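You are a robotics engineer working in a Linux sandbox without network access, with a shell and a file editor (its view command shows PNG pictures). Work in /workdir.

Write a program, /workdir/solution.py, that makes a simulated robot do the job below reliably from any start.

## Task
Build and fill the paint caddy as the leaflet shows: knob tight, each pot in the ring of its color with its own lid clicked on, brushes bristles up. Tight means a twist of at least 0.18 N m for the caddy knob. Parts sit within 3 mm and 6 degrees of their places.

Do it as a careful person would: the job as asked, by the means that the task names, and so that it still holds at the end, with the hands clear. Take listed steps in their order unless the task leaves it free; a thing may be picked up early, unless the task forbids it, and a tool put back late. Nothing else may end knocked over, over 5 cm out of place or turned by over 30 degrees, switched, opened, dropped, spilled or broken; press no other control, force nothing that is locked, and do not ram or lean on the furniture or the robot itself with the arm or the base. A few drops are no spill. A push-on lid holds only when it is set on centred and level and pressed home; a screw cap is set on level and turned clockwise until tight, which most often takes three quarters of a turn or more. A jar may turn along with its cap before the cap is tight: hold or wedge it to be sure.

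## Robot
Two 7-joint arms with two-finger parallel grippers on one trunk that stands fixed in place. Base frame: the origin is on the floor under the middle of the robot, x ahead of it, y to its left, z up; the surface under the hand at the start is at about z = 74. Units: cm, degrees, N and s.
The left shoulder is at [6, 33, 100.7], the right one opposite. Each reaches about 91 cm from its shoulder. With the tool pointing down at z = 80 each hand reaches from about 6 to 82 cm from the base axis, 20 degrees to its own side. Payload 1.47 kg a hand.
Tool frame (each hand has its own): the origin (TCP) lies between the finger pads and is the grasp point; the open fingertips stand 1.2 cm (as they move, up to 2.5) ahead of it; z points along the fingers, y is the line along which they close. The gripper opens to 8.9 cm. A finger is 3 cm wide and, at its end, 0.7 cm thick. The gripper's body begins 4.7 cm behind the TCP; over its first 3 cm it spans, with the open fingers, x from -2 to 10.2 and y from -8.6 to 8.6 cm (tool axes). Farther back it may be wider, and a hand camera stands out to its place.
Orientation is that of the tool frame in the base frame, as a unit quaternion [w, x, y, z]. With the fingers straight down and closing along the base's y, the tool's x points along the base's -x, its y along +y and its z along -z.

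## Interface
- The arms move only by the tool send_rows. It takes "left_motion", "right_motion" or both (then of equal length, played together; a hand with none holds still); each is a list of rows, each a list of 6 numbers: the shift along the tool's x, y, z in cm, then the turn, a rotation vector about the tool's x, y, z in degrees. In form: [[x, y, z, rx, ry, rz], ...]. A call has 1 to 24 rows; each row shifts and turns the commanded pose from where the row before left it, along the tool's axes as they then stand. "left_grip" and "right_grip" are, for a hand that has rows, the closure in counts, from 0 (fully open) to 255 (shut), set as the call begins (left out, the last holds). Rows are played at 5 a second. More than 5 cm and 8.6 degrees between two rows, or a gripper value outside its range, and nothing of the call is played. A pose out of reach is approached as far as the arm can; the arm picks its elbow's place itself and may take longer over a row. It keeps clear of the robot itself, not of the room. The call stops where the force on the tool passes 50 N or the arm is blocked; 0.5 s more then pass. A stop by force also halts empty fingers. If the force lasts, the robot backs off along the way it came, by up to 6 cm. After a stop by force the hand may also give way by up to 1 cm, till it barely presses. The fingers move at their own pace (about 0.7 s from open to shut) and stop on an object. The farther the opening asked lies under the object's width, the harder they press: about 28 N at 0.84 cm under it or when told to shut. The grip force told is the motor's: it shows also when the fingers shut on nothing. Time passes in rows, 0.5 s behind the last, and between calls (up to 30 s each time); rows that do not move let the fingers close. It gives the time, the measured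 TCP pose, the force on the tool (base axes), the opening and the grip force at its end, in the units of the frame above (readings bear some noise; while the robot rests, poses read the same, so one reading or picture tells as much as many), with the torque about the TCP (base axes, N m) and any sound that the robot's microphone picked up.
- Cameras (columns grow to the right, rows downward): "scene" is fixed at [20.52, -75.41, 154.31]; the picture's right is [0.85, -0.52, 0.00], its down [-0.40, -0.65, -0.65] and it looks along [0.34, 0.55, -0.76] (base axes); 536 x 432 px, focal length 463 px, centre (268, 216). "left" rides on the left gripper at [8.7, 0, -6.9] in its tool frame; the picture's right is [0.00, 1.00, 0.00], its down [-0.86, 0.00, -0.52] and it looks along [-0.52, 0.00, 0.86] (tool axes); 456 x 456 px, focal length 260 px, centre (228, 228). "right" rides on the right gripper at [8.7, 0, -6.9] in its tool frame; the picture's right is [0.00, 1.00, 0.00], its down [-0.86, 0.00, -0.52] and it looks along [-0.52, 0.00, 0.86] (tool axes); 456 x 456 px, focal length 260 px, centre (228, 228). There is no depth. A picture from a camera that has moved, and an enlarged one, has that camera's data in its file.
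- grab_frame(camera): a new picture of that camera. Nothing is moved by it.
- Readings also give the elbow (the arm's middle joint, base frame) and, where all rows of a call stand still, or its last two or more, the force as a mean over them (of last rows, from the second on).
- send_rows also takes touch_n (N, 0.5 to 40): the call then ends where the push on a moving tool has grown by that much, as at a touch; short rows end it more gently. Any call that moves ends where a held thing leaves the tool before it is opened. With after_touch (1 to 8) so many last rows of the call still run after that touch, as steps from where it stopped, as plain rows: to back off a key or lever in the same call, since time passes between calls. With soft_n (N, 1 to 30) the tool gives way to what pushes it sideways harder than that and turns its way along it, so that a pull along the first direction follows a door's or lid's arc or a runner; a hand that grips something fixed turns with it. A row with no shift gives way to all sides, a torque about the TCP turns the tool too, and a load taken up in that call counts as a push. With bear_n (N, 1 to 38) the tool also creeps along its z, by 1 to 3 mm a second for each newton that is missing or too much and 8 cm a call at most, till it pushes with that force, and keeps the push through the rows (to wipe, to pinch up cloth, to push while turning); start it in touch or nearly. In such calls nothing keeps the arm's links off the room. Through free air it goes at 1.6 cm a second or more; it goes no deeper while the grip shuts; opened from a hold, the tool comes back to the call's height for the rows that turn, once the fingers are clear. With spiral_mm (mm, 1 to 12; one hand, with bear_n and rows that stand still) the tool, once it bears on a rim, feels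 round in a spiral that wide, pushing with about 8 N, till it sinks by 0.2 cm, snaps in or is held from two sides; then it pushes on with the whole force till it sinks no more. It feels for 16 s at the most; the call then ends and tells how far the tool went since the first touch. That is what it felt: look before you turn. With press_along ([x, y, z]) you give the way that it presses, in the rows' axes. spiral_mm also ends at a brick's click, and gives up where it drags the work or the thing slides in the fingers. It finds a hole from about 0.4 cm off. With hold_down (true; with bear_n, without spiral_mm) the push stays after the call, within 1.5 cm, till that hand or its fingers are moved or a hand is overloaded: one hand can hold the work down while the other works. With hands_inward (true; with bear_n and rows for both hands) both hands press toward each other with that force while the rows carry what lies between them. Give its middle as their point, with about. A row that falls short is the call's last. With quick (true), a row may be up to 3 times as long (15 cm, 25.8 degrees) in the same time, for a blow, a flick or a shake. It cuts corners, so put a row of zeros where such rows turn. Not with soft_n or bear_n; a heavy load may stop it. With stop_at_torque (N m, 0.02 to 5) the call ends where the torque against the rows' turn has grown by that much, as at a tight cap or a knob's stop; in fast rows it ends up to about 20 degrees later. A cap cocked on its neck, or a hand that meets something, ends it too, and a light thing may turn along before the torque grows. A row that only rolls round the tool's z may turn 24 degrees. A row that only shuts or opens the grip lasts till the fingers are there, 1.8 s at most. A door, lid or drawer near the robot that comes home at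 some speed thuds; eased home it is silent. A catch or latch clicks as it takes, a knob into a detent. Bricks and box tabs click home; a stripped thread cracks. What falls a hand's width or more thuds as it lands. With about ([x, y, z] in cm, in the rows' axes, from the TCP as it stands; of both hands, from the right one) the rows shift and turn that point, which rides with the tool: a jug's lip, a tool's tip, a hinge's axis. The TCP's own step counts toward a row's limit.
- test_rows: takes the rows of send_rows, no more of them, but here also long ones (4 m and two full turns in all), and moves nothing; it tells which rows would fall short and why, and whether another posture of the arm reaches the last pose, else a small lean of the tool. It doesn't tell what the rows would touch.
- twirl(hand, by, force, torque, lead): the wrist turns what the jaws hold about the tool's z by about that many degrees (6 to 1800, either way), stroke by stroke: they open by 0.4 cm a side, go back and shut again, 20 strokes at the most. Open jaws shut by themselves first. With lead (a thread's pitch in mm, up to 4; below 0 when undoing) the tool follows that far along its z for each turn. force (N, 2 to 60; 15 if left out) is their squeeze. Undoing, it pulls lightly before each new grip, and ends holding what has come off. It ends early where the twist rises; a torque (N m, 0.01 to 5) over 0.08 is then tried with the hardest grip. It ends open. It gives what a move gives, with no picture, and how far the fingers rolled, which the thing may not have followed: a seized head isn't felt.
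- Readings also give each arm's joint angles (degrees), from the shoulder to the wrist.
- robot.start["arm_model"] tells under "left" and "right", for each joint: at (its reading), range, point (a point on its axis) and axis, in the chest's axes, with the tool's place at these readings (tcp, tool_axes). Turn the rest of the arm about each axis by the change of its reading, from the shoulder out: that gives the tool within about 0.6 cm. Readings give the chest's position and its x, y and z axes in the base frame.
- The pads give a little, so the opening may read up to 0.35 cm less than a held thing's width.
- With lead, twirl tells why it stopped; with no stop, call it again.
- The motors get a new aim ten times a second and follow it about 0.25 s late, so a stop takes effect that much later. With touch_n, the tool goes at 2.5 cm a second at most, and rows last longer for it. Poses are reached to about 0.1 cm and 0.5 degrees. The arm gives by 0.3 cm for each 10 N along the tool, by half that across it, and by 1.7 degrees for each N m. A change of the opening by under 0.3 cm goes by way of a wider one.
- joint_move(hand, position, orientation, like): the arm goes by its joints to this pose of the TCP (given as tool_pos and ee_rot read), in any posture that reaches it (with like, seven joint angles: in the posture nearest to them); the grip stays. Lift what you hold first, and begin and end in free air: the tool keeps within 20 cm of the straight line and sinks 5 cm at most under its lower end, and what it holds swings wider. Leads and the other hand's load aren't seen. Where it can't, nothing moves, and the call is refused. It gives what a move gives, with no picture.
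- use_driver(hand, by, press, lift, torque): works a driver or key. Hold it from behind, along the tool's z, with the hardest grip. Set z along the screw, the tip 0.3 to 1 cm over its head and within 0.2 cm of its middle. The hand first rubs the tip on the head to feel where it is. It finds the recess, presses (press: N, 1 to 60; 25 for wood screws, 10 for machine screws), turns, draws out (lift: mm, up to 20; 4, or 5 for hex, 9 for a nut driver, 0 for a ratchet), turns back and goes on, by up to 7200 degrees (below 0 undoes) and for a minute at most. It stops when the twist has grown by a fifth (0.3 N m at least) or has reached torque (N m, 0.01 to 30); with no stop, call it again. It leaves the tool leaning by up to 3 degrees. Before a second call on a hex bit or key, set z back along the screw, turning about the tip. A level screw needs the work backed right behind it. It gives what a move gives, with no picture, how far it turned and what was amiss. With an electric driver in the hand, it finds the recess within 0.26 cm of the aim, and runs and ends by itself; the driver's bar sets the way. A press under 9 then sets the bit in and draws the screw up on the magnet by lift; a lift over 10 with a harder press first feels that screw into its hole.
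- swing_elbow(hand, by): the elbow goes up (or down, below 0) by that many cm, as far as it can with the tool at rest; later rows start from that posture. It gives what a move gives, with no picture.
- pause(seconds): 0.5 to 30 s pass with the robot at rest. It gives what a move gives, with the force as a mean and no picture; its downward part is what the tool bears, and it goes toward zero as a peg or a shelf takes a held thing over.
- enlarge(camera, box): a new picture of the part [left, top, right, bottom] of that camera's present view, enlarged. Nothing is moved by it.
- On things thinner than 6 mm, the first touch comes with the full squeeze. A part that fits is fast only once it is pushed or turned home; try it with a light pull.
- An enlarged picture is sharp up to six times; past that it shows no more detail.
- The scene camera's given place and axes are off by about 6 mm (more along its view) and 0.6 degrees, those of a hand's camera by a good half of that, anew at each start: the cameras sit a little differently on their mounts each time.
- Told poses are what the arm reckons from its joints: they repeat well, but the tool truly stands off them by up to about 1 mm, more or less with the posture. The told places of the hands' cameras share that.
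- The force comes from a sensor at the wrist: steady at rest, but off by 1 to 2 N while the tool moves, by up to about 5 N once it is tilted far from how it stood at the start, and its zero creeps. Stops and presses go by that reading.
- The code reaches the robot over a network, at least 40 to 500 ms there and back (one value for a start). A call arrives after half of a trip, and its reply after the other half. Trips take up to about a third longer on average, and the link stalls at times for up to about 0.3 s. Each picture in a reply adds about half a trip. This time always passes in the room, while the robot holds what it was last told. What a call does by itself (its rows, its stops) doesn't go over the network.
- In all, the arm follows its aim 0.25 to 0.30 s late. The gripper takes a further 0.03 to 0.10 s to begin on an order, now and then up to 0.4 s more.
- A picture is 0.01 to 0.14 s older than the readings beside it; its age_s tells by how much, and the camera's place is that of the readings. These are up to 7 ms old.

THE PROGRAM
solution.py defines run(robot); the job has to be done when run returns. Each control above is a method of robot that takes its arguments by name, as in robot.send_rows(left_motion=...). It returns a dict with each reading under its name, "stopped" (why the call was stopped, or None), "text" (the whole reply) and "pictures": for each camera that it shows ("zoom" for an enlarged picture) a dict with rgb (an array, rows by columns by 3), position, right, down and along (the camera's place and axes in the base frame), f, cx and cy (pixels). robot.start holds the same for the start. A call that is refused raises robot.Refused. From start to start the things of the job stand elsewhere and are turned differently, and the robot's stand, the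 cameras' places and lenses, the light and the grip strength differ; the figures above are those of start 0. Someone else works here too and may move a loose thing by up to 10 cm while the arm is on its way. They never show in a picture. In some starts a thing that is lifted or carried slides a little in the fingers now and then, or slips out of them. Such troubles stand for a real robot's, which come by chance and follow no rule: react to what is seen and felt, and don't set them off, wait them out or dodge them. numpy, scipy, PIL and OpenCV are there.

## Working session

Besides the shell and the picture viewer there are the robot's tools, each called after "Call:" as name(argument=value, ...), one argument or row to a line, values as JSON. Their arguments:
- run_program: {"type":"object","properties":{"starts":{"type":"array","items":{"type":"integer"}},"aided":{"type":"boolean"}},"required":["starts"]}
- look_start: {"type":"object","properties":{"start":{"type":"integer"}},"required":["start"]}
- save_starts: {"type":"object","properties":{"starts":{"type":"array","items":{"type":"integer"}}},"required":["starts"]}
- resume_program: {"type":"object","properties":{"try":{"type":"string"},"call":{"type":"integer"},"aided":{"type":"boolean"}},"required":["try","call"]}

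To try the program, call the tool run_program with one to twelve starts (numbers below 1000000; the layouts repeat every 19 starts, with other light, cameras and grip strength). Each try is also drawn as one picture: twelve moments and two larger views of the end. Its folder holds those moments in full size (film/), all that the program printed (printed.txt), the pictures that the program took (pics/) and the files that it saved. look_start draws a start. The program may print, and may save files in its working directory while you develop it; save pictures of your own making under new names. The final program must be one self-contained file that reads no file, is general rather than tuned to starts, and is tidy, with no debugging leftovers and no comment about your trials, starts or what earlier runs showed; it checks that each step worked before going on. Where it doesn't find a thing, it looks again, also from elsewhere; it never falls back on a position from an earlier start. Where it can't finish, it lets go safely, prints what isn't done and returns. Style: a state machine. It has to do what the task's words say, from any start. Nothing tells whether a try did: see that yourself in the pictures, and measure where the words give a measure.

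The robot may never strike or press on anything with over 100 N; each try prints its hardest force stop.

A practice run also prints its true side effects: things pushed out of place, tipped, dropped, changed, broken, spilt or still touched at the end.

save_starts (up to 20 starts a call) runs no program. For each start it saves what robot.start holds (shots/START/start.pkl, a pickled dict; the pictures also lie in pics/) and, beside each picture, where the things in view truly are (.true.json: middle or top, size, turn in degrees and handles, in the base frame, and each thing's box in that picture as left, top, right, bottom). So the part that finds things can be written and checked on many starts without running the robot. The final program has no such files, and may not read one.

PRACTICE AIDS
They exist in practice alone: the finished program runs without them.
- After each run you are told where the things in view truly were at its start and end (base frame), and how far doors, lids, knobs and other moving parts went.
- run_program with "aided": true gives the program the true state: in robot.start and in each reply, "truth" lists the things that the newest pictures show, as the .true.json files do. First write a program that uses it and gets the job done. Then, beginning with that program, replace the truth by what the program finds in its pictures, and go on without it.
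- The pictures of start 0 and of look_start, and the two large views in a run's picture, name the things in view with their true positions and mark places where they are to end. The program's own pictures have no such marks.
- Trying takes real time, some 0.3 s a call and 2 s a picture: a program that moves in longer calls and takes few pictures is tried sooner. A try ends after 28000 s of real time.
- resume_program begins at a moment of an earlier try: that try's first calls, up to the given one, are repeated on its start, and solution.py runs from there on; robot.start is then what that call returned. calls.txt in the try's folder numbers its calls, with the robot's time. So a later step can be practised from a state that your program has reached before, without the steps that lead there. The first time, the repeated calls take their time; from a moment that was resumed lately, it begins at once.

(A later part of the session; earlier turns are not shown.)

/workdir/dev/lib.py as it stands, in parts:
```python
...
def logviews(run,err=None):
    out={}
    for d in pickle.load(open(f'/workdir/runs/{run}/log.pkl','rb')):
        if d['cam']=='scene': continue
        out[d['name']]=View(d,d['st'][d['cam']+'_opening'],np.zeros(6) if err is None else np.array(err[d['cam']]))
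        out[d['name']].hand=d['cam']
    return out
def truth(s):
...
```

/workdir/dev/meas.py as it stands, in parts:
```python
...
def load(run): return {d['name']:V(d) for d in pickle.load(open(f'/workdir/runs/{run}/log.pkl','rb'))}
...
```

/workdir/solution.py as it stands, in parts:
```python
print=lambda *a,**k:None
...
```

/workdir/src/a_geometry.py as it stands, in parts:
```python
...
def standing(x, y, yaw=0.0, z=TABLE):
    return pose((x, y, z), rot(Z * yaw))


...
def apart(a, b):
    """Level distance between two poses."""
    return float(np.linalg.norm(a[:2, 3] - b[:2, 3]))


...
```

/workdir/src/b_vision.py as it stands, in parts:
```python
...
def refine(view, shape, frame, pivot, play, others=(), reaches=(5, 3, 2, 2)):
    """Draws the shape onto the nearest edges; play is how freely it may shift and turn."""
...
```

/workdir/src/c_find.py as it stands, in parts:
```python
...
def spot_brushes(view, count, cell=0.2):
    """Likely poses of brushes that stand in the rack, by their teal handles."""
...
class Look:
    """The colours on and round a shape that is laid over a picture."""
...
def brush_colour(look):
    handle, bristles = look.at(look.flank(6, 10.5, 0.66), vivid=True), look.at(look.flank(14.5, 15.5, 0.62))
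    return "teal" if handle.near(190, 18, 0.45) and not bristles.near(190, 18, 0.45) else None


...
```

```bash
cd /workdir && cat src/b_vision.py
```

```text
# ------------------------------------------------------------------------------------ pictures

def lookup(image, pixels):
    """The image's values at these pixels (an array of any shape that ends in column, row)."""
    flat = pixels.reshape(-1, 2).astype(np.float32)
    padded = np.zeros((-(-len(flat) // 1024) * 1024, 2), np.float32)
    padded[:len(flat)] = flat
    values = cv2.remap(image, padded.reshape(-1, 1024, 2), None, cv2.INTER_LINEAR)
    return values.reshape(len(padded), -1)[:len(flat)].reshape(pixels.shape[:-1] + image.shape[2:])


def edge_field(image, floor):
    """Edge directions as doubled-angle vectors, whose length tends to 1 for edges well over floor."""
    gx, gy = (cv2.Sobel(image, cv2.CV_32F, *order, scale=1 / 8) for order in ((1, 0), (0, 1)))
    vectors = np.dstack([(gx * gx - gy * gy).sum(2), (2 * gx * gy).sum(2)])
    strength = np.linalg.norm(vectors, axis=2, keepdims=True)
    return vectors / (strength + np.float32(floor ** 2))


def doubled(normals):
    return np.stack([normals[..., 0] ** 2 - normals[..., 1] ** 2, 2 * normals[..., 0] * normals[..., 1]], -1)


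@dataclass
class Tint:
    hue: float
    saturation: float
    value: float

    @classmethod
    def of(cls, rgb):
        hue, saturation, value = colorsys.rgb_to_hsv(*(np.asarray(rgb, float) / 255))
        return cls(hue * 360, saturation, value)

    def near(self, hue, within, least_saturation):
        return abs(wrap(self.hue - hue)) < within and self.saturation > least_saturation

    @property
    def paint(self):
        """The name of the paint that this is, or None."""
        name = min(HUES, key=lambda colour: abs(wrap(self.hue - HUES[colour])))
        return name if self.near(HUES[name], 38 if name == "green" else 22, 0.42 if name == "blue" else 0.3) else None


class View:
    """A picture from a hand's camera, with the camera's model."""

    def __init__(self, picture, opening, mount_error):
        self.rgb = np.ascontiguousarray(picture["rgb"][..., :3], np.uint8)
        self.f, self.centre = picture["f"], np.array([picture["cx"], picture["cy"]]) - 0.5
        axes = Rotation.from_matrix(np.array([picture[k] for k in ("right", "down", "along")]).T).as_matrix()
        self.told = pose(picture["position"], axes)
        self.tool = self.told @ inverse(CAMERA)
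        self.opening = opening
        self.soft = cv2.GaussianBlur(np.sqrt(self.rgb.astype(np.float32) / 255), (0, 0), 1.0)
        grain = np.median(np.linalg.norm(np.diff(self.soft, axis=1), axis=2))
        self.floor = float(np.clip(3 * grain, 0.007, 0.014))
        self.edges = edge_field(self.soft, self.floor)
        self.remount(mount_error)

    def remount(self, error):
        """Takes the camera to sit off its told place by error (shift and turn in its own axes)."""
        self.camera = self.told @ pose(error[:3], rot(error[3:]))
        self.eye = self.camera[:3, 3]
        inside = np.zeros(self.rgb.shape[:2], np.float32)
        inside[2:-2, 2:-2] = 1
        self.inside = self.without(inside, [gripper_blocks(self.opening)[PALM]])
        self.free = self.without(self.inside, gripper_blocks(self.opening)[:PALM])

    def without(self, mask, blocks):
        mask = mask.copy()
        for block in blocks:
            corners = block.reshape(-1, 3)
            corners = corners + 0.15 * np.sign(corners - corners.mean(0))
            corners[:, 2] = np.maximum(corners[:, 2], -7.5)
            pixels = np.clip(self.project(apply(self.tool, corners)), -2e4, 2e4).astype(np.int32)
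            cv2.fillConvexPoly(mask, cv2.convexHull(pixels), 0)
        return mask

    def project(self, points):
        local = (points - self.eye) @ self.camera[:3, :3]
        return self.centre + self.f * local[..., :2] / np.maximum(local[..., 2:], 0.1)

    def scale(self, point):
        """Pixels to the cm at a point."""
        return self.f / max((point - self.eye) @ self.camera[:3, 2], 1.0)

    def normals(self, points, tangents):
        way = self.project(points + 0.01 * tangents) - self.project(points)
        return way[..., ::-1] * (1, -1) / (np.linalg.norm(way, axis=-1, keepdims=True) + 1e-12)

    def shows(self, points, others=()):
        """Which points are in the picture and hidden neither by others nor by the fingers."""
        pixels, local = self.project(points), apply(inverse(self.tool), points)
        in_front = (abs(local[:, 1]) < self.opening / 2 + 0.15) | (local[:, 0] > 1.5)
        shown = np.where(in_front, lookup(self.inside, pixels), lookup(self.free, pixels)) > 0.99
        for shape, frame in others:
            back = inverse(frame)
            shown &= ~shape.hides(apply(back, points), apply(back, self.eye), 0.0)
        return shown

    def tint(self, points, others=(), vivid=False):
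        """The median colour at those points that show, or of the most vivid third of them."""
        points = points[self.shows(points, others)]
        if len(points) < 3:
            return Tint(np.nan, np.nan, np.nan)
        colours = lookup(self.rgb, self.project(points)).astype(float)
        if vivid:
            colours = colours[np.argsort(colours.min(1) / (colours.max(1) + 20))[:len(colours) // 3]]
        return Tint.of(np.median(colours, axis=0))

    def plan(self, image, height, corner, cell, size):
        """The image as it falls on a level plane: rows run along y and columns along x from corner."""
        axes = self.camera[:3, :3]
        plane = axes.T @ np.column_stack([cell * X, cell * Y, (*corner, height) - self.eye])
        lens = np.array([[self.f, 0, self.centre[0]], [0, self.f, self.centre[1]], [0, 0, 1]])
        return cv2.warpPerspective(image, lens @ plane, size, flags=cv2.INTER_LINEAR | cv2.WARP_INVERSE_MAP)


@dataclass
class Match:
    """A shape laid over a picture: support is how well the edges agree, seen how much of it shows."""
    pose: np.ndarray
    support: float
    seen: float


def edges_of(view, shape, frame, others):
    points, tangents = shape.outline(apply(inverse(frame), view.eye))
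    points, tangents = apply(frame, points), tangents @ frame[:3, :3].T
    shown = view.shows(points, others)
    return points[shown], tangents[shown], shown.mean()


def moved(frame, pivot, step):
    """The frame after a step (shift, turn) made in the pivot's axes and about its origin."""
    return pivot @ pose(step[:3], rot(step[3:])) @ inverse(pivot) @ frame


def support(view, shape, frame, others=()):
    points, tangents, seen = edges_of(view, shape, frame, others)
    if len(points) < 8:
        return Match(frame, 0.0, 0.0)
    pixels, normals = view.project(points), view.normals(points, tangents)
    near = pixels[:, None] + normals[:, None] * np.array([-0.7, 0, 0.7])[:, None]
    agreement = (lookup(view.edges, near) * doubled(normals)[:, None]).sum(2).max(1)
    return Match(frame, float(agreement.mean()), float(seen))


def search(view, shape, frame, pivot, spans, others=(), keep=1):
    """The best poses on a grid of steps within spans (shift, turn) from frame, best first."""
    points, tangents, _ = edges_of(view, shape, frame, others)
    if len(points) < 8:
        return [frame]
    stride = 1 + len(points) // 150
    points, tangents = points[::stride], tangents[::stride]
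    pixels, normals = view.project(points), view.normals(points, tangents)
    speeds = [np.sqrt(np.mean((view.project(apply(moved(np.eye(4), pivot, 0.01 * unit), points)) - pixels) ** 2) * 2) / 0.01
              for unit in np.eye(6)]
    pitch = 2.5
    while np.prod([2 * np.ceil(s * v / pitch) + 1 for s, v in zip(spans, speeds)]) > 6000:
        pitch *= 1.15
    ticks = [np.linspace(-s, s, 2 * int(np.ceil(s * v / pitch)) + 1) for s, v in zip(spans, speeds)]
    steps = np.stack(np.meshgrid(*ticks, indexing="ij"), -1).reshape(-1, 6)
    turns = pivot[:3, :3] @ rot(steps[:, 3:])
    places = pivot[:3, 3] + steps[:, :3] @ pivot[:3, :3].T
    tried = apply(inverse(pivot), points) @ turns.transpose(0, 2, 1) + places[:, None]
    edges = cv2.GaussianBlur(view.edges, (0, 0), 0.4 * pitch)
    scores = np.einsum("kni,ni->k", lookup(edges, view.project(tried)), doubled(normals))
    grid = scores.reshape([len(t) for t in ticks])
    peaks = np.flatnonzero(grid == maximum_filter(grid, 3))
    return [moved(frame, pivot, steps[k]) for k in peaks[np.argsort(-scores[peaks])[:keep]]]


def refine(view, shape, frame, pivot, play, others=(), reaches=(5, 3, 2, 2)):
    """Draws the shape onto the nearest edges; play is how freely it may shift and turn."""
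    play = np.asarray(play, float)
    units = np.diag(play)[play > 0]
    amounts = np.zeros(len(units))
    for reach in reaches:
        points, tangents, _ = edges_of(view, shape, moved(frame, pivot, amounts @ units), others)
        if len(points) < 8:
            break
        pixels, normals = view.project(points), view.normals(points, tangents)
        offsets = np.arange(-reach - 1, reach + 1.1, 0.5)
        profile = lookup(view.soft, pixels[:, None] + normals[:, None] * offsets[:, None])
        slope, offsets = np.linalg.norm(profile[:, 2:] - profile[:, :-2], axis=2), offsets[1:-1]
        before, at, after = slope[:, :-2], slope[:, 1:-1], slope[:, 2:]
        merit = ((at >= before) & (at > after)) * at / (at + 2 * view.floor) * np.exp(-(offsets[1:-1] / reach) ** 2)
        best = np.arange(len(points)), merit.argmax(1)
        bend = np.minimum(before[best] - 2 * at[best] + after[best], -1e-9)
        gaps = offsets[1:-1][best[1]] + 0.25 * (before[best] - after[best]) / bend
        trust = (merit[best] > 0) * at[best] ** 2 / (at[best] ** 2 + view.floor ** 2)
        pulls = np.column_stack([((view.project(apply(moved(np.eye(4), pivot, 0.01 * unit), points)) - pixels)
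                                  * normals).sum(1) / 0.01 for unit in units])
        change = np.zeros(len(units))
        for _ in range(4):
            weights = trust / (1 + ((gaps - pulls @ change) / (0.3 * reach)) ** 2) / 4
            change = np.linalg.solve(pulls.T @ (pulls * weights[:, None]) + np.eye(len(units)),
                                     pulls.T @ (gaps * weights) - amounts)
        amounts += change
    return support(view, shape, moved(frame, pivot, amounts @ units), others)


def locate(view, shape, frame, spans, play, pivot=None, others=(), keep=3):
    """Searches round frame, refines the likeliest poses and returns the best match."""
    pivot = pose(frame[:3, 3]) if pivot is None else pivot
    matches = [refine(view, shape, start, start @ inverse(frame) @ pivot, play, others)
               for start in search(view, shape, frame, pivot, spans, others, keep)]
    return max(matches, key=lambda match: match.support)
```

```bash
cd /workdir && cat src/c_find.py; cat dev/lib.py; cat /tmp/t4.py
```

```text
# ------------------------------------------------------------------------------ finding things

BENCH = np.array([[22.0, -72.0], [104.0, 66.0]])        # the part of the table that is searched


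def field_of(view, cell):
    """Corner and size of the grid of table cells that a view can show."""
    rows, columns = view.rgb.shape[:2]
    corners = np.array(list(itertools.product((0, columns), (0, rows))))
    rays = np.column_stack([(corners - view.centre) / view.f, np.ones(4)]) @ view.camera[:3, :3].T
    feet = view.eye[:2] + rays[:, :2] * (view.eye[2] - TABLE) / np.maximum(-rays[:, 2:], 0.5 * np.linalg.norm(rays[:, :2], axis=1, keepdims=True))
    feet = np.vstack([feet, view.eye[:2]])
    low, high = np.clip(feet.min(0), *BENCH), np.clip(feet.max(0), *BENCH)
    return low, tuple(int(n) for n in np.maximum((high - low) / cell, 8))


def peaks(scores, least, distance, count):
    rows, columns = np.nonzero((scores >= least) & (scores == cv2.dilate(scores, np.ones((distance, distance)))))
    order = np.argsort(-scores[rows, columns])[:count]
    return list(zip(rows[order], columns[order]))


def spot(view, shape, count, cell=0.14):
    """Likely poses of a shape that stands on the table, by the circles of its face."""
    corner, size = field_of(view, cell)
    height = TABLE + shape.face
    edges = edge_field(cv2.GaussianBlur(view.plan(view.soft, height, corner, cell, size), (0, 0), 0.7), view.floor)
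    edges *= view.plan(view.free, height, corner, cell, size)[..., None]
    on_face = shape.points[:, 2] == shape.face
    half = int(shape.radius / cell) + 2
    yaws = np.arange(0, 90, 6) if shape.period == 90 else [0]
    scores = []
    for yaw in yaws:
        cells = np.round(shape.points[on_face] @ rot(Z * yaw).T / cell).astype(int) + half
        kernel = np.zeros((2 * half + 1, 2 * half + 1, 2), np.float32)
        np.add.at(kernel, (cells[:, 1], cells[:, 0]), -doubled(shape.tangents[on_face] @ rot(Z * yaw).T) / on_face.sum())
        scores.append(sum(cv2.filter2D(edges[..., k], -1, kernel[..., k], borderType=cv2.BORDER_CONSTANT) for k in (0, 1)))
    scores = np.array(scores)
    return [standing(*(corner + cell * np.array([column, row])), yaws[scores[:, row, column].argmax()])
            for row, column in peaks(scores.max(0), 0.27, 11, count)]


def spot_brushes(view, count, cell=0.2):
    """Likely poses of brushes that stand in the rack, by their teal handles."""
    corner, size = field_of(view, cell)
    hue, saturation, _ = cv2.split(cv2.cvtColor(cv2.GaussianBlur(view.rgb, (0, 0), 1.0).astype(np.float32) / 255, cv2.COLOR_RGB2HSV))
    teal = ((abs(hue - 190) < 18) & (saturation > 0.5)).astype(np.float32)

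    def share(heights):
        return np.mean([view.plan(teal, TABLE + z, corner, cell, size) for z in heights], axis=0)

    scores = cv2.GaussianBlur(share(np.arange(5.0, 11.1, 0.5)) - 0.5 * share((2.0, 13.5)), (0, 0), 1.5)
    return [standing(*(corner + cell * np.array([column, row])), z=TABLE + RACK_FLOOR)
            for row, column in peaks(scores, 0.4, 15, count)]


def circle(z, *radii):
    return np.array([radius * heading(a) + Z * z for radius in radii for a in range(0, 360, 20)])


class Look:
    """The colours on and round a shape that is laid over a picture."""

    def __init__(self, view, shape, frame, others=()):
        self.view, self.frame, self.others = view, frame, [(shape, frame), *others]
        self.towards = bearing(apply(inverse(frame), view.eye))
        self.ground = view.tint(apply(standing(*frame[:2, 3]), circle(0.1, shape.radius + 1.2)), self.others)

    def at(self, *points, vivid=False):
        return self.view.tint(apply(self.frame, np.vstack(points)), self.others, vivid)

    def flank(self, z0, z1, radius):
        return np.array([radius * heading(self.towards + a) + Z * z for a in (-30, 0, 30) for z in np.linspace(z0, z1, 5)])

    def brightness(self, tint):
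        return tint.value / self.ground.value


def pot_colour(look):
    neck = look.at(circle(3.85, 1.6))
    white = neck.saturation < 0.35 and look.brightness(neck) > 1.05
    return look.at(circle(3.85, 0.5, 0.9), look.flank(0.5, 2.5, 1.85), vivid=True).paint if white else None


def lid_colour(look):
    middle, edge = look.at(circle(1.2, 0.4, 0.9)), look.at(circle(1.2, 1.7))
    even = abs(middle.value - edge.value) < 0.25 * edge.value and abs(middle.saturation - edge.saturation) < 0.2
    return look.at(circle(1.2, 0.9, 1.7), look.flank(0.3, 0.8, 2.1), vivid=True).paint if even else None


def spacer_colour(look):
    top, bore = look.at(circle(5.25, 1.0)), look.at(circle(5.25, 0.35))
    grey = top.saturation < 0.3 and look.brightness(top) > 0.95 and bore.value < 0.55 * top.value
    return "grey" if grey and not look.at(look.flank(1, 4.5, 1.2), vivid=True).near(10, 50, 0.25) else None


def grip_colour(look):
    body = look.at(circle(4.05, 1.1), look.flank(0.6, 3.5, 1.4), vivid=True)
    dark = look.brightness(body) < 1.05 and look.brightness(look.at(circle(4.05, 0.35))) < 0.45
    return "brown" if dark and body.near(0, 50, 0.08) else None


def knob_colour(look):
    beside = look.at(circle(2.45, 1.8))
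    bare = beside.paint != "yellow" and look.brightness(beside) < 1.3
    return "gold" if bare and look.at(circle(2.45, 0.5, 1.1), vivid=True).near(45, 13, 0.4) else None


def holder_colour(look):
    rings = look.at(*(circle(0.75, 0.95) + (x, y, 0) for x, y in SOCKETS))
    return "black" if rings.saturation < 0.4 and look.brightness(rings) < 0.85 else None


def brush_colour(look):
    handle, bristles = look.at(look.flank(6, 10.5, 0.66), vivid=True), look.at(look.flank(14.5, 15.5, 0.62))
    return "teal" if handle.near(190, 18, 0.45) and not bristles.near(190, 18, 0.45) else None


@dataclass(frozen=True, eq=False)
class Kind:
    """A sort of part. It is gripped across width, between the heights low and high."""
    name: str
    shape: Shape
    colour_of: object
    width: float
    low: float
    high: float


POTS = Kind("pot", POT, pot_colour, 3.6, 1.8, 3.0)
LIDS = Kind("lid", LID, lid_colour, 4.1, 0.3, 1.05)
SPACERS = Kind("spacer", SPACER, spacer_colour, 2.3, 3.9, 5.2)
GRIPS = Kind("carrying grip", GRIP, grip_colour, 2.7, 1.8, 4.0)
KNOBS = Kind("knob", KNOB, knob_colour, 3.0, 1.0, 2.4)
HOLDERS = Kind("brush holder", HOLDER, holder_colour, 2.3, 0.9, 1.8)
BRUSHES = Kind("brush", BRUSH, brush_colour, 1.25, 11.75, 14.2)
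KINDS = (POTS, LIDS, HOLDERS, GRIPS, SPACERS, KNOBS, BRUSHES)


@dataclass
class Sighting:
    kind: Kind
    colour: str
    pose: np.ndarray
    weight: float


def sightings(view, kinds, fixtures):
    """The parts of these kinds that stand loose in the picture, clear of the fixtures."""
    found = []
    for kind in kinds:
        shape = kind.shape
        for frame in spot_brushes(view, 6) if kind is BRUSHES else spot(view, shape, 3 if shape.period else 14):
            others = fixtures + [(RACK_HOLE, standing(*frame[:2, 3]))] * (kind is BRUSHES)
            foot = frame[None, :3, 3]
            if any(s.distance(apply(inverse(f), foot)) < 0.5 for s, f in fixtures) or not kind.colour_of(Look(view, shape, frame, others)):
                continue
            match = refine(view, shape, frame, frame, (0.4, 0.4, 0.2, 0, 0, 3 * bool(shape.period)), others, (3, 2))
            look = Look(view, shape, match.pose, others)
            on_table = kind is BRUSHES or look.ground.saturation < 0.33
            alone = all(apart(match.pose, s.pose) > 1.0 + s.kind.shape.radius for s in found)
            if match.support > 0.6 and match.seen > 0.5 and on_table and alone and kind.colour_of(look):
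                weight = (match.support - 0.5) * match.seen * view.scale(frame[:3, 3])
                found.append(Sighting(kind, kind.colour_of(look), pose((*match.pose[:2, 3], frame[2, 3]), match.pose[:3, :3]), weight))
    return found


def ring_agreement(view, frame):
    """The share of the visible ring tops that has the colour that it should have."""
    points = np.vstack([circle(RING_TOP, 2.1) + (x, y, 0) for x, y in RINGS.values()])
    points, hues = apply(frame, points), np.repeat(list(HUES.values()), len(points) // len(RINGS))
    colours = cv2.cvtColor(lookup(view.rgb, view.project(points))[None].astype(np.float32) / 255, cv2.COLOR_RGB2HSV)[0]
    shown = view.shows(points)
    return (shown & (abs(wrap(colours[:, 0] - hues)) < 16) & (colours[:, 1] > 0.3)).sum() / max(shown.sum(), 60)


def find_base(view):
    """The match of the caddy's base anywhere in the picture, or None."""
    for frame in spot(view, BASE, 2, 0.25):
        frame = max((standing(*frame[:2, 3], yaw) for yaw in range(0, 360, 4)), key=lambda f: ring_agreement(view, f))
        match = locate(view, BASE, frame, (0.6, 0.6, 0, 0, 0, 8), (0.5, 0.5, 0.4, 0.4, 0.4, 3))
        if match.support > 0.5 and ring_agreement(view, match.pose) > 0.45:
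            return match
    return None


def find_leaflet(views, base):
    """The leaflet's pose, from its lower and side edges in several pictures."""
    places = np.array(list(itertools.product(np.arange(6, 36, 0.6), np.arange(-24, 24, 0.8), [0]))) + (*base[:2, 3], TABLE)
    yaws = np.arange(-24, 25, 2)
    scores = np.zeros((len(yaws), len(places)))
    for view in views:
        edges = cv2.GaussianBlur(edge_field(view.soft, 2 * view.floor) * view.free[..., None], (0, 0), 2.0)
        for row, yaw in zip(scores, yaws):
            points, tangents = LEAFLET.points[::2] @ rot(Z * yaw).T, LEAFLET.tangents[::2] @ rot(Z * yaw).T
            points = places[:, None] + points
            row += (lookup(edges, view.project(points)) * doubled(view.normals(points, tangents))).sum((1, 2))
    row, column = np.unravel_index(scores.argmax(), scores.shape)
    return standing(*places[column, :2], yaws[row])
import glob,pickle,json,sys,time,os
for _f in sorted(glob.glob('/workdir/src/[a-y]_*.py')): exec(compile(open(_f).read(),_f,'exec'))
np.set_printoptions(precision=2,suppress=True,linewidth=200)
def logviews(run,err=None):
    out={}
    for d in pickle.load(open(f'/workdir/runs/{run}/log.pkl','rb')):
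        if d['cam']=='scene': continue
        out[d['name']]=View(d,d['st'][d['cam']+'_opening'],np.zeros(6) if err is None else np.array(err[d['cam']]))
        out[d['name']].hand=d['cam']
    return out
def truth(s):
    T={};n=0;seen=set()
    for f in glob.glob(f'/workdir/shots/{s%19}/pics/*.true.json'):
        for t in json.load(open(f))['things']:
            k=t['name']
            if k=='chubby brush':
                if tuple(t['centre']) in seen: continue
                seen.add(tuple(t['centre'])); k=f'brush {n}'; n+=1
            T[k]=standing(*t['centre'][:2],t['yaw'],t['foot_top_z'][0])
    return T
def overlay(v,items,k=1,others=(),mask=False):
    im=cv2.resize(v.rgb,None,fx=k,fy=k,interpolation=cv2.INTER_CUBIC).copy()
    if mask:
        m=cv2.resize(v.free,None,fx=k,fy=k,interpolation=cv2.INTER_NEAREST)<.5; im[m]=im[m]//2+np.array([60,0,60],np.uint8)
    for it in items:
        shape,fr=it[:2]
        P,_,_=edges_of(v,shape,fr,others)
        if not len(P): continue
        for u in (v.project(P)+.5)*k-.5:
            c,r=int(round(u[0])),int(round(u[1]))
            if 0<=c<im.shape[1]-1 and 0<=r<im.shape[0]-1: im[r:r+(2 if k>1 else 1),c:c+(2 if k>1 else 1)]=(0,255,0)
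        if len(it)>2:
            u=v.project(fr[:3,3])*k; cv2.putText(im,it[2],(int(u[0])+8,int(u[1])-10),0,.4,(255,255,0),1)
    return im
def sheet(ims,out='/tmp/a.png',cols=4):
    ims=list(ims)
    while len(ims)%cols: ims.append(0*ims[0])
    cv2.imwrite(out,np.vstack([np.hstack(ims[i:i+cols]) for i in range(0,len(ims),cols)])[:,:,::-1])
exec(open('/workdir/dev/lib.py').read())
runs=sorted(glob.glob('/workdir/runs/01[01]_start*'))
ims=[];L={}
for r in runs:
    t0=time.time()
    s=int(r.split('start')[1]); D=logviews(os.path.basename(r)); T=truth(s)
    vs=[v for n,v in D.items() if n[-1] in 'ab']
    bs=[m for m in map(find_base,vs) if m]; b=max(bs,key=lambda m:m.support*m.seen)
    t1=time.time()
    base=standing(*b.pose[:2,3],yaw_of(b.pose))
    lf=find_leaflet([v for n,v in D.items() if n[-2:] in('1a','1b','2a','2b')],base); t2=time.time()
    print(s,'base',len(bs),'err',np.array([apart(m.pose,T['caddy base']) for m in bs]).max().round(2),np.array([abs(wrap(yaw_of(m.pose)-yaw_of(T['caddy base']))) for m in bs]).max().round(1),'leaflet',lf[:2,3]-base[:2,3],round(yaw_of(lf)))
    S=[x for v in vs for x in sightings(v,KINDS,[(BASE,base),(LEAFLET,lf)])]
    cl=[]
    for x in sorted(S,key=lambda x:-x.weight):
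        for c in cl:
            if c[0].kind is x.kind and c[0].colour==x.colour and apart(c[0].pose,x.pose)<2: c.append(x);break
        else: cl.append([x])
    from collections import Counter
    cnt=Counter((c[0].kind.name,c[0].colour) for c in cl)
    odd={k:[(len(c),round(sum(x.weight for x in c),1),c[0].pose[:2,3].round(0).tolist()) for c in cl if (c[0].kind.name,c[0].colour)==k] for k,n in cnt.items() if n!=(4 if k[0]=='brush' else 1)}
    print('   n',len(cl),'odd',odd,'singles',[(c[0].kind.name,c[0].colour) for c in cl if len(c)==1],'t',round(t1-t0),round(t2-t1),round(time.time()-t2))
    L[s]=dict(base=base,leaflet=lf,parts=[(c[0].kind.name,c[0].colour,c[0].pose) for c in cl])
    v=D['right2']; ims.append(overlay(v,[(LEAFLET,lf),(BASE,base)]+[(c[0].kind.shape,c[0].pose,c[0].colour[:3]+c[0].kind.name[0]) for c in cl]))
pickle.dump(L,open('/workdir/dev/layouts.pkl','wb'))
sheet(ims)
```

View /tmp/a.png

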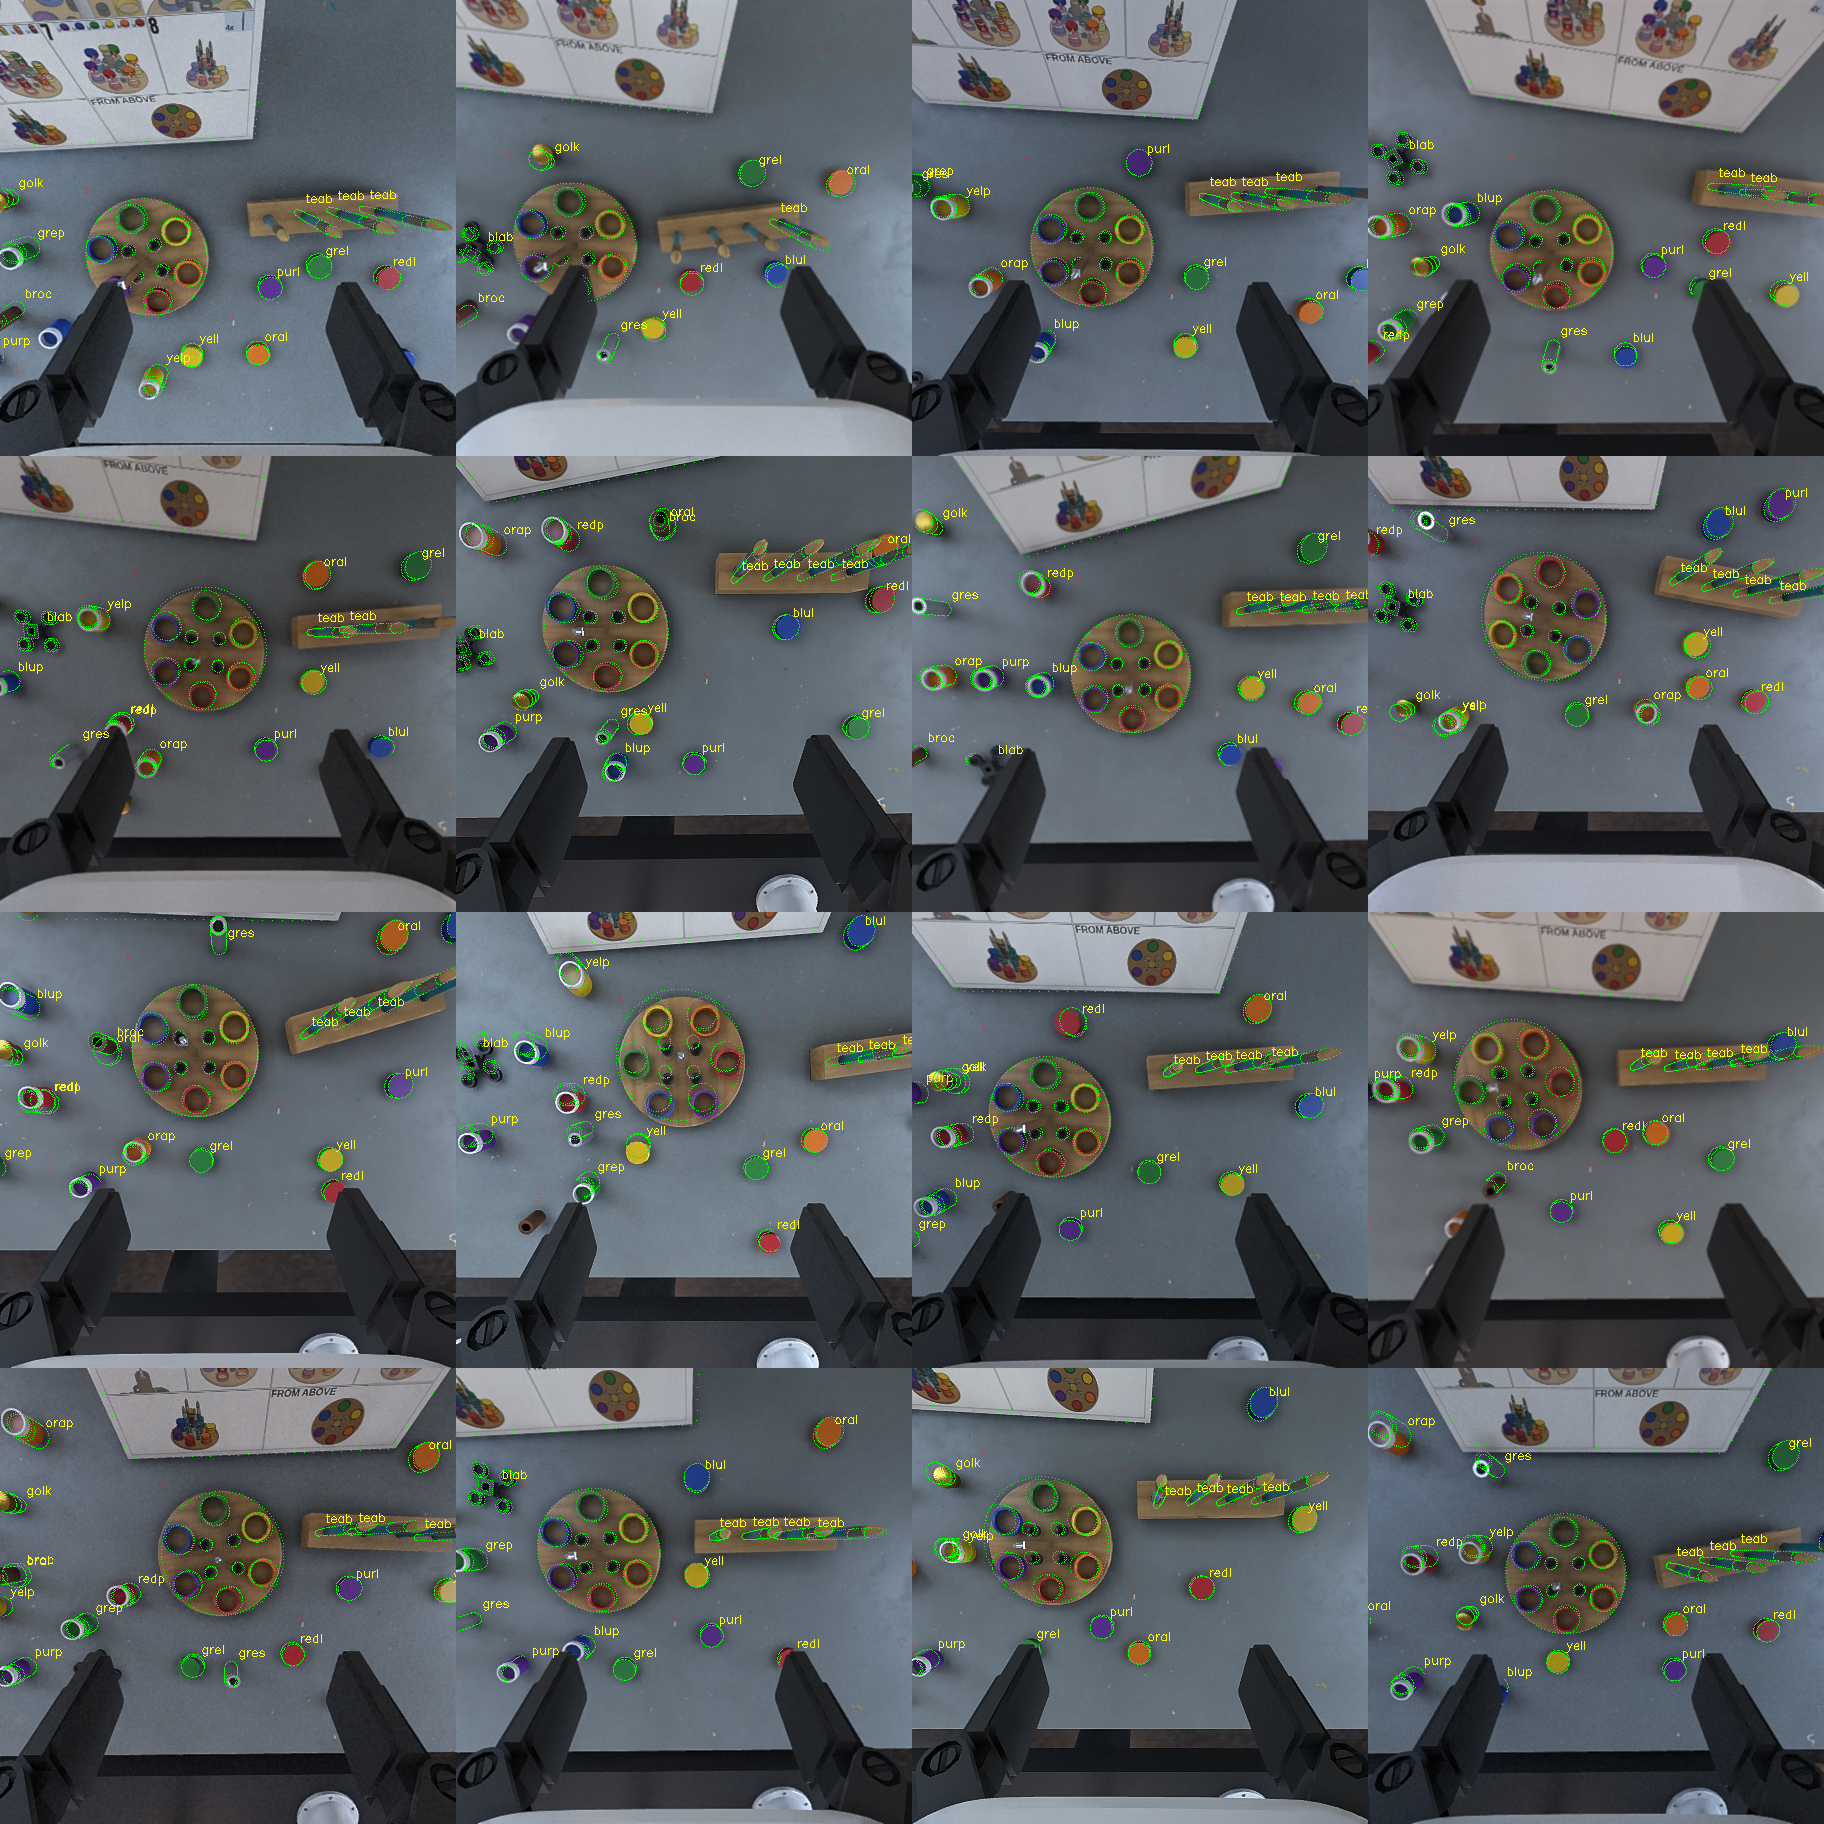

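```bash
cd /workdir && cat dev/base.py dev/s1.py dev/p0.py dev/p1.py; ls runs
```

```text
import numpy as np, time, pickle
from scipy.spatial.transform import Rotation as Rot
from PIL import Image
def q2R(q): return Rot.from_quat([q[1],q[2],q[3],q[0]]).as_matrix()
def R2q(R):
    x,y,z,w=Rot.from_matrix(R).as_quat(); return [w,x,y,z]
DOWN=np.diag([-1.,1,-1])
def ori(yaw,tilt=0):
    # yaw 0: camera on the robot's side; tilt>0: camera goes lower (fingers point away from the camera side)
    return Rot.from_euler('z',yaw,degrees=True).as_matrix()@Rot.from_euler('y',-tilt,degrees=True).as_matrix()@DOWN
class B:
    def __init__(s,robot):
        s.r=robot; s.st=dict(robot.start); s.log=[]
    def upd(s,r):
        s.st.update({k:v for k,v in r.items() if k!='pictures'}); return r
    def pose(s,h): return np.array(s.st[h+'_tool_pos']),q2R(s.st[h+'_ee_rot'])
    def rows(s,p0,R0,p1,R1,step=4.0,ang=8.0):
        rv=Rot.from_matrix(R0.T@R1).as_rotvec()
        n=int(max(1,np.ceil(np.linalg.norm(p1-p0)/step),np.ceil(np.degrees(np.linalg.norm(rv))/ang)))
        out=[];R=R0
        for i in range(n):
            out.append([*map(float,R.T@(p1-p0)/n),*map(float,np.degrees(rv)/n)])
            R=R@Rot.from_rotvec(rv/n).as_matrix()
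        return out
    def move(s,h,p,R=None,grip=None,step=4.0,**kw):
        p0,R0=s.pose(h); p=np.array(p,float)
        if R is None: R=R0
        rows=s.rows(p0,R0,p,R,step)
        for i in range(0,len(rows),24):
            a={h+'_motion':rows[i:i+24]}
            if grip is not None: a[h+'_grip']=int(grip)
            t=time.time()
            r=s.upd(s.r.send_rows(**a,**kw))
            p1,R1=s.pose(h)
            print(f"move {h} {np.round(p,2)} err {np.round(p1-p,2)} ang {np.degrees(Rot.from_matrix(R.T@R1).magnitude()):.2f} t={r['time_s']} real {time.time()-t:.1f} stop={r['stopped']} F={r[h+'_wrist_force']} open={r[h+'_opening']} pics={list(r.get('pictures',{}))} J={r[h+'_joint angles']}")
            if r['stopped']: break
        return r
    def jmove(s,h,p,R,like=None):
        kw={} if like is None else {'like':[float(x) for x in like]}
        t=time.time()
        r=s.upd(s.r.joint_move(hand=h,position=[float(x) for x in p],orientation=[float(x) for x in R2q(R)],**kw))
        p1,R1=s.pose(h)
        print(f"jmove {h} {np.round(p,2)} err {np.round(p1-p,2)} t={r['time_s']} real {time.time()-t:.1f} stop={r['stopped']} J={r[h+'_joint angles']}")
        return r
    def keep(s,p,name,cam):
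        d=dict(p); d['name']=name; d['cam']=cam; d['st']={k:v for k,v in s.st.items() if k not in('pictures','arm_model')}
        s.log.append(d); Image.fromarray(p['rgb']).save(f'z_{name}.png'); return p
    def grab(s,cam,name):
        t=time.time(); r=s.r.grab_frame(camera=cam); print('grab',name,round(time.time()-t,1)); return s.keep(r['pictures'][cam],name,cam)
    def cam(s,h):
        p,R=s.pose(h)
        al=np.array([-0.5179,0,0.8554]); dn=np.array([-0.8554,0,-0.5179])
        return dict(position=p+R@[8.7,0,-6.9],right=R[:,1],down=R@dn,along=R@al,f=259.8,cx=228,cy=228)
    def zoom_at(s,cam,P,half,name):
        c=s.cam(cam) if cam!='scene' else s.r.start['pictures']['scene']
        d=np.array(P)-c['position']; z=d@c['along']
        u=c['cx']+c['f']*(d@c['right'])/z; v=c['cy']+c['f']*(d@c['down'])/z; w=max(38,c['f']*half/z)
        W,H=(456,456) if cam!='scene' else (536,432)
        u=np.clip(u,w,W-w); v=np.clip(v,w,H-w)
        t=time.time(); r=s.r.enlarge(camera=cam,box=[int(u-w),int(v-w),int(u+w),int(v+w)]); print('zoom',name,round(time.time()-t,1))
        return s.keep(r['pictures']['zoom'],name,cam)
    def dump(s): pickle.dump(s.log,open('log.pkl','wb'))
def att(yaw,lean=0): return Rot.from_euler('ZY',[yaw,-lean],degrees=True).as_matrix()@np.diag([1.,-1,-1])
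def run(robot):
    b=B(robot)
    P={'left':[(45,28,110),(68,28,108),(56,6,110)],'right':[(45,-34,110),(68,-34,108),(56,-12,110)]}
    for h,s,like in (('left',1,[25,0,0,110,0,70,0]),('right',-1,[-20,0,0,110,0,70,0])):
        b.jmove(h,np.array(P[h][0],float),att(0,20),like)
    for h,s in (('left',1),('right',-1)):
        for i,p in enumerate(P[h]):
            if i: b.move(h,p,att(0,20))
            b.grab(h,f'{h}{i}')
            for k,box in enumerate(([0,0,280,280],[176,0,456,280])):
                b.keep(robot.enlarge(camera=h,box=box)['pictures']['zoom'],f'{h}{i}{"ab"[k]}',h)
        if s>0: b.move(h,[40,s*40,105],att(0,0))
    b.dump()
def att(yaw,lean=0): return Rot.from_euler('ZY',[yaw,-lean],degrees=True).as_matrix()@np.diag([1.,-1,-1])
def cnt(w): return int(np.clip(round(255*(1-w/8.89)),0,255))
class A:
    def __init__(s,b,h):
        s.b=b;s.h=h;s.p,s.R=b.pose(h)
    def rep(s,tag,r):
        s.b.upd(r);h=s.h;p,R=s.b.pose(h)
        extra=[l for l in r['text'].split('\n') if not l.startswith(('left_','right_','chest','time_s','left joints','right joints'))]
        print(tag,'t',r['time_s'],'p',p,'err',np.round(p-s.p,2),'F',r[h+'_wrist_force'],'M',r[h+'_moment'],'o',r[h+'_opening'],r[h+'_gripper_force'],'|',(r['stopped'] or '')[:60],[e[:90] for e in extra if not e.startswith('stopped in')])
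        return r
    def sync(s): s.p,s.R=s.b.pose(s.h)
    def go(s,p,R=None,w=None,step=4,still=0,**kw):
        p=np.array(p,float);R=s.R if R is None else R
        rows=s.b.rows(s.p,s.R,p,R,step)+[[0]*6]*still
        s.p,s.R=p,R
        for i in range(0,len(rows),24):
            a={s.h+'_motion':rows[i:i+24]}
            if w is not None: a[s.h+'_grip']=cnt(w)
            r=s.rep('go',s.b.r.send_rows(**a,**kw))
            if r['stopped']: s.sync(); break
        return r
    def dz(s,d,**kw): return s.go(s.p+[0,0,d],**kw)
    def jaw(s,w): return s.rep('jaw',s.b.r.send_rows(**{s.h+'_motion':[[0]*6],s.h+'_grip':cnt(w)}))
    def jm(s,p,R,like):
        s.b.jmove(s.h,np.array(p,float),R,like); s.p,s.R=np.array(p,float),R
    def shot(s,name,P=None,half=5):
        s.b.zoom_at(s.h,s.p+[0,0,-3] if P is None else P,half,name)
    def pick(s,xy,ztip,w,yaw,lift):
        s.go([*xy,max(s.p[2],88)],att(yaw),w=w+1.6)
        s.go([*xy,ztip+2.45],touch_n=5)
        s.jaw(0); s.dz(lift)
def run(robot):
    b=B(robot);L=A(b,'left');Rt=A(b,'right')
    Rt.jm([40,-45,105],att(0),[-20,0,0,110,0,70,0])
    L.jm([45,15,100],att(-60),[25,0,0,110,0,70,-35])
    C=np.array([56.88,-9.18]); o=np.array([.13,-.1])
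    def where(n):
        t=robot.grab_frame(camera='scene')['truth']
        t=t['things'] if isinstance(t,dict) else t
        print([(x['name'],x['centre']) for x in t if n in x['name']])
        return [np.array(x['centre'][:2]) for x in t if x['name']==n][0]
    print('SPACER')
    L.pick(o+[49.16,10.0],77.9,2.3,-50,17); L.go([*C,97.5],att(-91))
    L.dz(-3); L.go([*C,83.6],touch_n=4,step=1); L.jaw(3.5); L.dz(12)
    print('HOLDER')
    L.pick(o+[71.25,19.77],74.9,2.3,-69.6,17); L.go([*C,94.5],att(-91))
    L.dz(-2); L.go([*C,84],touch_n=4,step=1); L.jaw(3.5); L.dz(10)
    print('GRIP')
    L.go([69.3,28.1,94.4],att(-70)); L.go([69.3,28.1,86]); g=where('carrying grip')
    L.pick(g,76,2.7,-70,18); L.go([*C,96],att(-91)); L.shot('g0',half=7)
    L.dz(-2); L.go([*C,87],touch_n=4,step=1); L.shot('g1'); L.jaw(4); L.dz(8); L.shot('g2',[*C,83],8)
    print('KNOB')
    L.pick(o+[49.62,31.14],75,3,-70,18); L.go([*C,95],att(-91))
    L.dz(-2); L.go([*C,90],touch_n=3,step=.5); L.shot('k1')
    for i in range(5):
        t=time.time(); r=L.rep('twirl',robot.twirl(hand='left',by=1440,torque=.25,lead=1.0)); print(time.time()-t); L.sync(); L.shot(f'k{2+i}',[*C,84],10)
        if r['stopped']: break
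    L.dz(8)
    print('POT')
    L.jm([47.6,18.3,98],att(-60),[25,0,0,110,0,70,-35])
    ring=C+7.3*np.array([np.cos(np.radians(179)),np.sin(np.radians(179))])
    L.pick(o+[47.52,18.45],75.7,3.6,-90,18); L.go([*ring,96],att(-179)); L.go([*ring,85]); L.shot('p0',half=7)
    L.dz(-3); L.go([*ring,79.5],touch_n=4,step=.5); L.shot('p1'); L.jaw(4.8); L.dz(16)
    L.go([40,40,105],att(-60))
    print('LID')
    Rt.go([52,-25,98],att(-100)); g=where('red pot lid')
    Rt.pick(g,74.3,4.1,-100,18); Rt.go([*ring,94],att(-110)); Rt.go([*ring,87]); Rt.shot('l0',half=7)
    Rt.dz(-3); Rt.go([*ring,80.5],touch_n=3,step=.5); Rt.shot('l1')
    for i in range(12):
        r=Rt.dz(-.1,still=2)
        if abs(r['right_wrist_force'][2])>35: break
    Rt.shot('l2'); Rt.dz(.5); Rt.jaw(5.3); Rt.dz(5); Rt.shot('l3',[*ring,79],4); Rt.dz(18)
    print('BRUSH')
    g=np.array([65.6,-24.5])
    Rt.go([*g,100],att(0),w=3); Rt.shot('b0',[*g,85],10); Rt.go([*g,88.8],touch_n=5); Rt.jaw(0); Rt.shot('b1',half=9); Rt.dz(17)
    a=np.radians(-91+45); s=C+3.2*np.array([np.cos(a),np.sin(a)])
    Rt.go([*s,106],att(-46)); Rt.go([*s,100]); Rt.shot('b2',half=9); Rt.shot('b3',[*s,84],3)
    Rt.go([*s,89.5],touch_n=3,step=.5); Rt.shot('b4',half=9); Rt.jaw(2.6); Rt.dz(10); Rt.shot('b5',[*C,84],11)
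    b.zoom_at('scene',[*C,83],13,'z')
    b.dump()
002_start12
003_start12
004_start12
005_start12
006_start12
007_start12
008_start12
009_start12
010_start0
010_start1
010_start2
010_start3
011_start10
011_start11
011_start13
011_start14
011_start15
011_start17
011_start4
011_start5
011_start6
011_start7
011_start8
011_start9
```

```bash
cd /workdir && cat > /tmp/t5.py <<'EOF'
exec(open('/workdir/dev/lib.py').read())
L=pickle.load(open('/workdir/dev/layouts.pkl','rb'))
for r in sorted(glob.glob('/workdir/runs/01[01]_start*')):
    s=int(r.split('start')[1])
    if s not in (0,1,3,6,9,10,15): continue
    D=logviews(os.path.basename(r)); T=truth(s)
    B=[T[k] for k in T if k.startswith('brush ') and k[-1].isdigit()]
    print('layout',s,len(B))
    for n,v in D.items():
        if not n.startswith('right') : continue
        out=[]
        for f in spot_brushes(v,6):
            others=[(RACK_HOLE,standing(*f[:2,3]))]
            m=refine(v,BRUSH,f,f,(.4,.4,.2,0,0,0),others,(3,2))
            d=[apart(m.pose,b) for b in B]; k=int(np.argmin(d))
            out.append(f"{k}:{d[k]:.1f} s{m.support:.2f} v{m.seen:.2f} {'c' if brush_colour(Look(v,BRUSH,m.pose,others)) else '-'}")
        if out: print('  ',n,' | '.join(sorted(out)))
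EOF
python3 /tmp/t5.py
```

```text
layout 0 4
   right1 1:0.4 s0.81 v0.74 c | 2:0.8 s0.63 v0.73 c | 3:0.6 s0.79 v0.74 c
   right1b 1:0.4 s0.86 v0.74 c | 2:0.8 s0.67 v0.73 c | 3:0.6 s0.73 v0.74 c
   right2 2:0.4 s0.68 v0.73 c | 3:0.4 s0.88 v0.74 c
   right2b 1:0.5 s0.83 v0.74 c | 2:0.4 s0.71 v0.73 c | 3:0.4 s0.72 v0.74 c
layout 1 4
   right1 3:0.2 s0.87 v0.73 c
   right1b 3:0.5 s0.71 v0.73 c
   right2 3:0.6 s0.90 v0.74 c
   right2b 3:1.0 s0.71 v0.74 c
layout 3 4
   right1 0:0.3 s0.76 v0.74 c | 1:0.3 s0.80 v0.72 c | 2:0.3 s0.76 v0.30 c
   right1b 0:0.4 s0.91 v0.74 c | 1:0.3 s0.68 v0.74 c | 2:0.4 s0.78 v0.35 c
   right2 0:0.3 s0.68 v0.74 c
   right2b 0:0.2 s0.66 v0.74 c
layout 10 4
   right0 0:0.9 s0.60 v0.73 c
   right0a 0:0.4 s0.88 v0.73 c | 1:0.3 s0.80 v0.74 c
   right0b 1:0.3 s0.82 v0.74 c
   right2b 1:0.3 s0.64 v0.73 c
layout 15 4
   right0 0:0.4 s0.93 v0.28 c | 1:0.6 s0.75 v0.20 c
   right0a 0:0.0 s0.75 v0.37 c | 1:0.4 s0.88 v0.20 c
   right0b 1:0.6 s0.78 v0.21 c
   right2 0:0.3 s0.82 v0.73 c | 1:0.3 s0.91 v0.74 c | 2:0.4 s0.71 v0.69 c | 3:1.1 s0.73 v0.23 c
   right2b 0:0.3 s0.71 v0.73 c | 1:0.4 s0.74 v0.74 c | 2:0.4 s0.75 v0.69 c | 3:0.8 s0.64 v0.21 c
layout 6 4
   right0 0:0.4 s0.66 v0.74 c
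   right0a 0:0.4 s0.64 v0.74 c | 1:0.4 s0.82 v0.74 c
   right0b 1:0.4 s0.63 v0.74 c | 3:0.3 s0.82 v0.73 c
   right1b 3:0.4 s0.87 v0.72 c
   right2 0:0.1 s0.86 v0.74 c | 1:0.1 s0.77 v0.74 c
   right2b 0:0.6 s0.62 v0.74 c | 1:0.4 s0.63 v0.74 c | 2:0.3 s0.62 v0.46 c
layout 9 4
   right0 0:0.7 s0.82 v0.73 c
   right0a 0:1.1 s0.61 v0.73 c
   right1 0:0.6 s0.83 v0.74 c | 1:0.6 s0.76 v0.74 c | 3:0.4 s0.72 v0.74 c
   right1b 2:0.8 s0.94 v0.18 c | 3:0.6 s0.86 v0.43 c
   right2 0:0.8 s0.61 v0.73 c | 1:0.6 s0.82 v0.74 c | 2:0.6 s0.83 v0.73 c | 3:0.7 s0.88 v0.33 c
   right2b 0:0.8 s0.69 v0.73 c | 1:0.7 s0.77 v0.74 c | 2:0.8 s0.71 v0.74 c | 3:0.9 s0.77 v0.38 c
```

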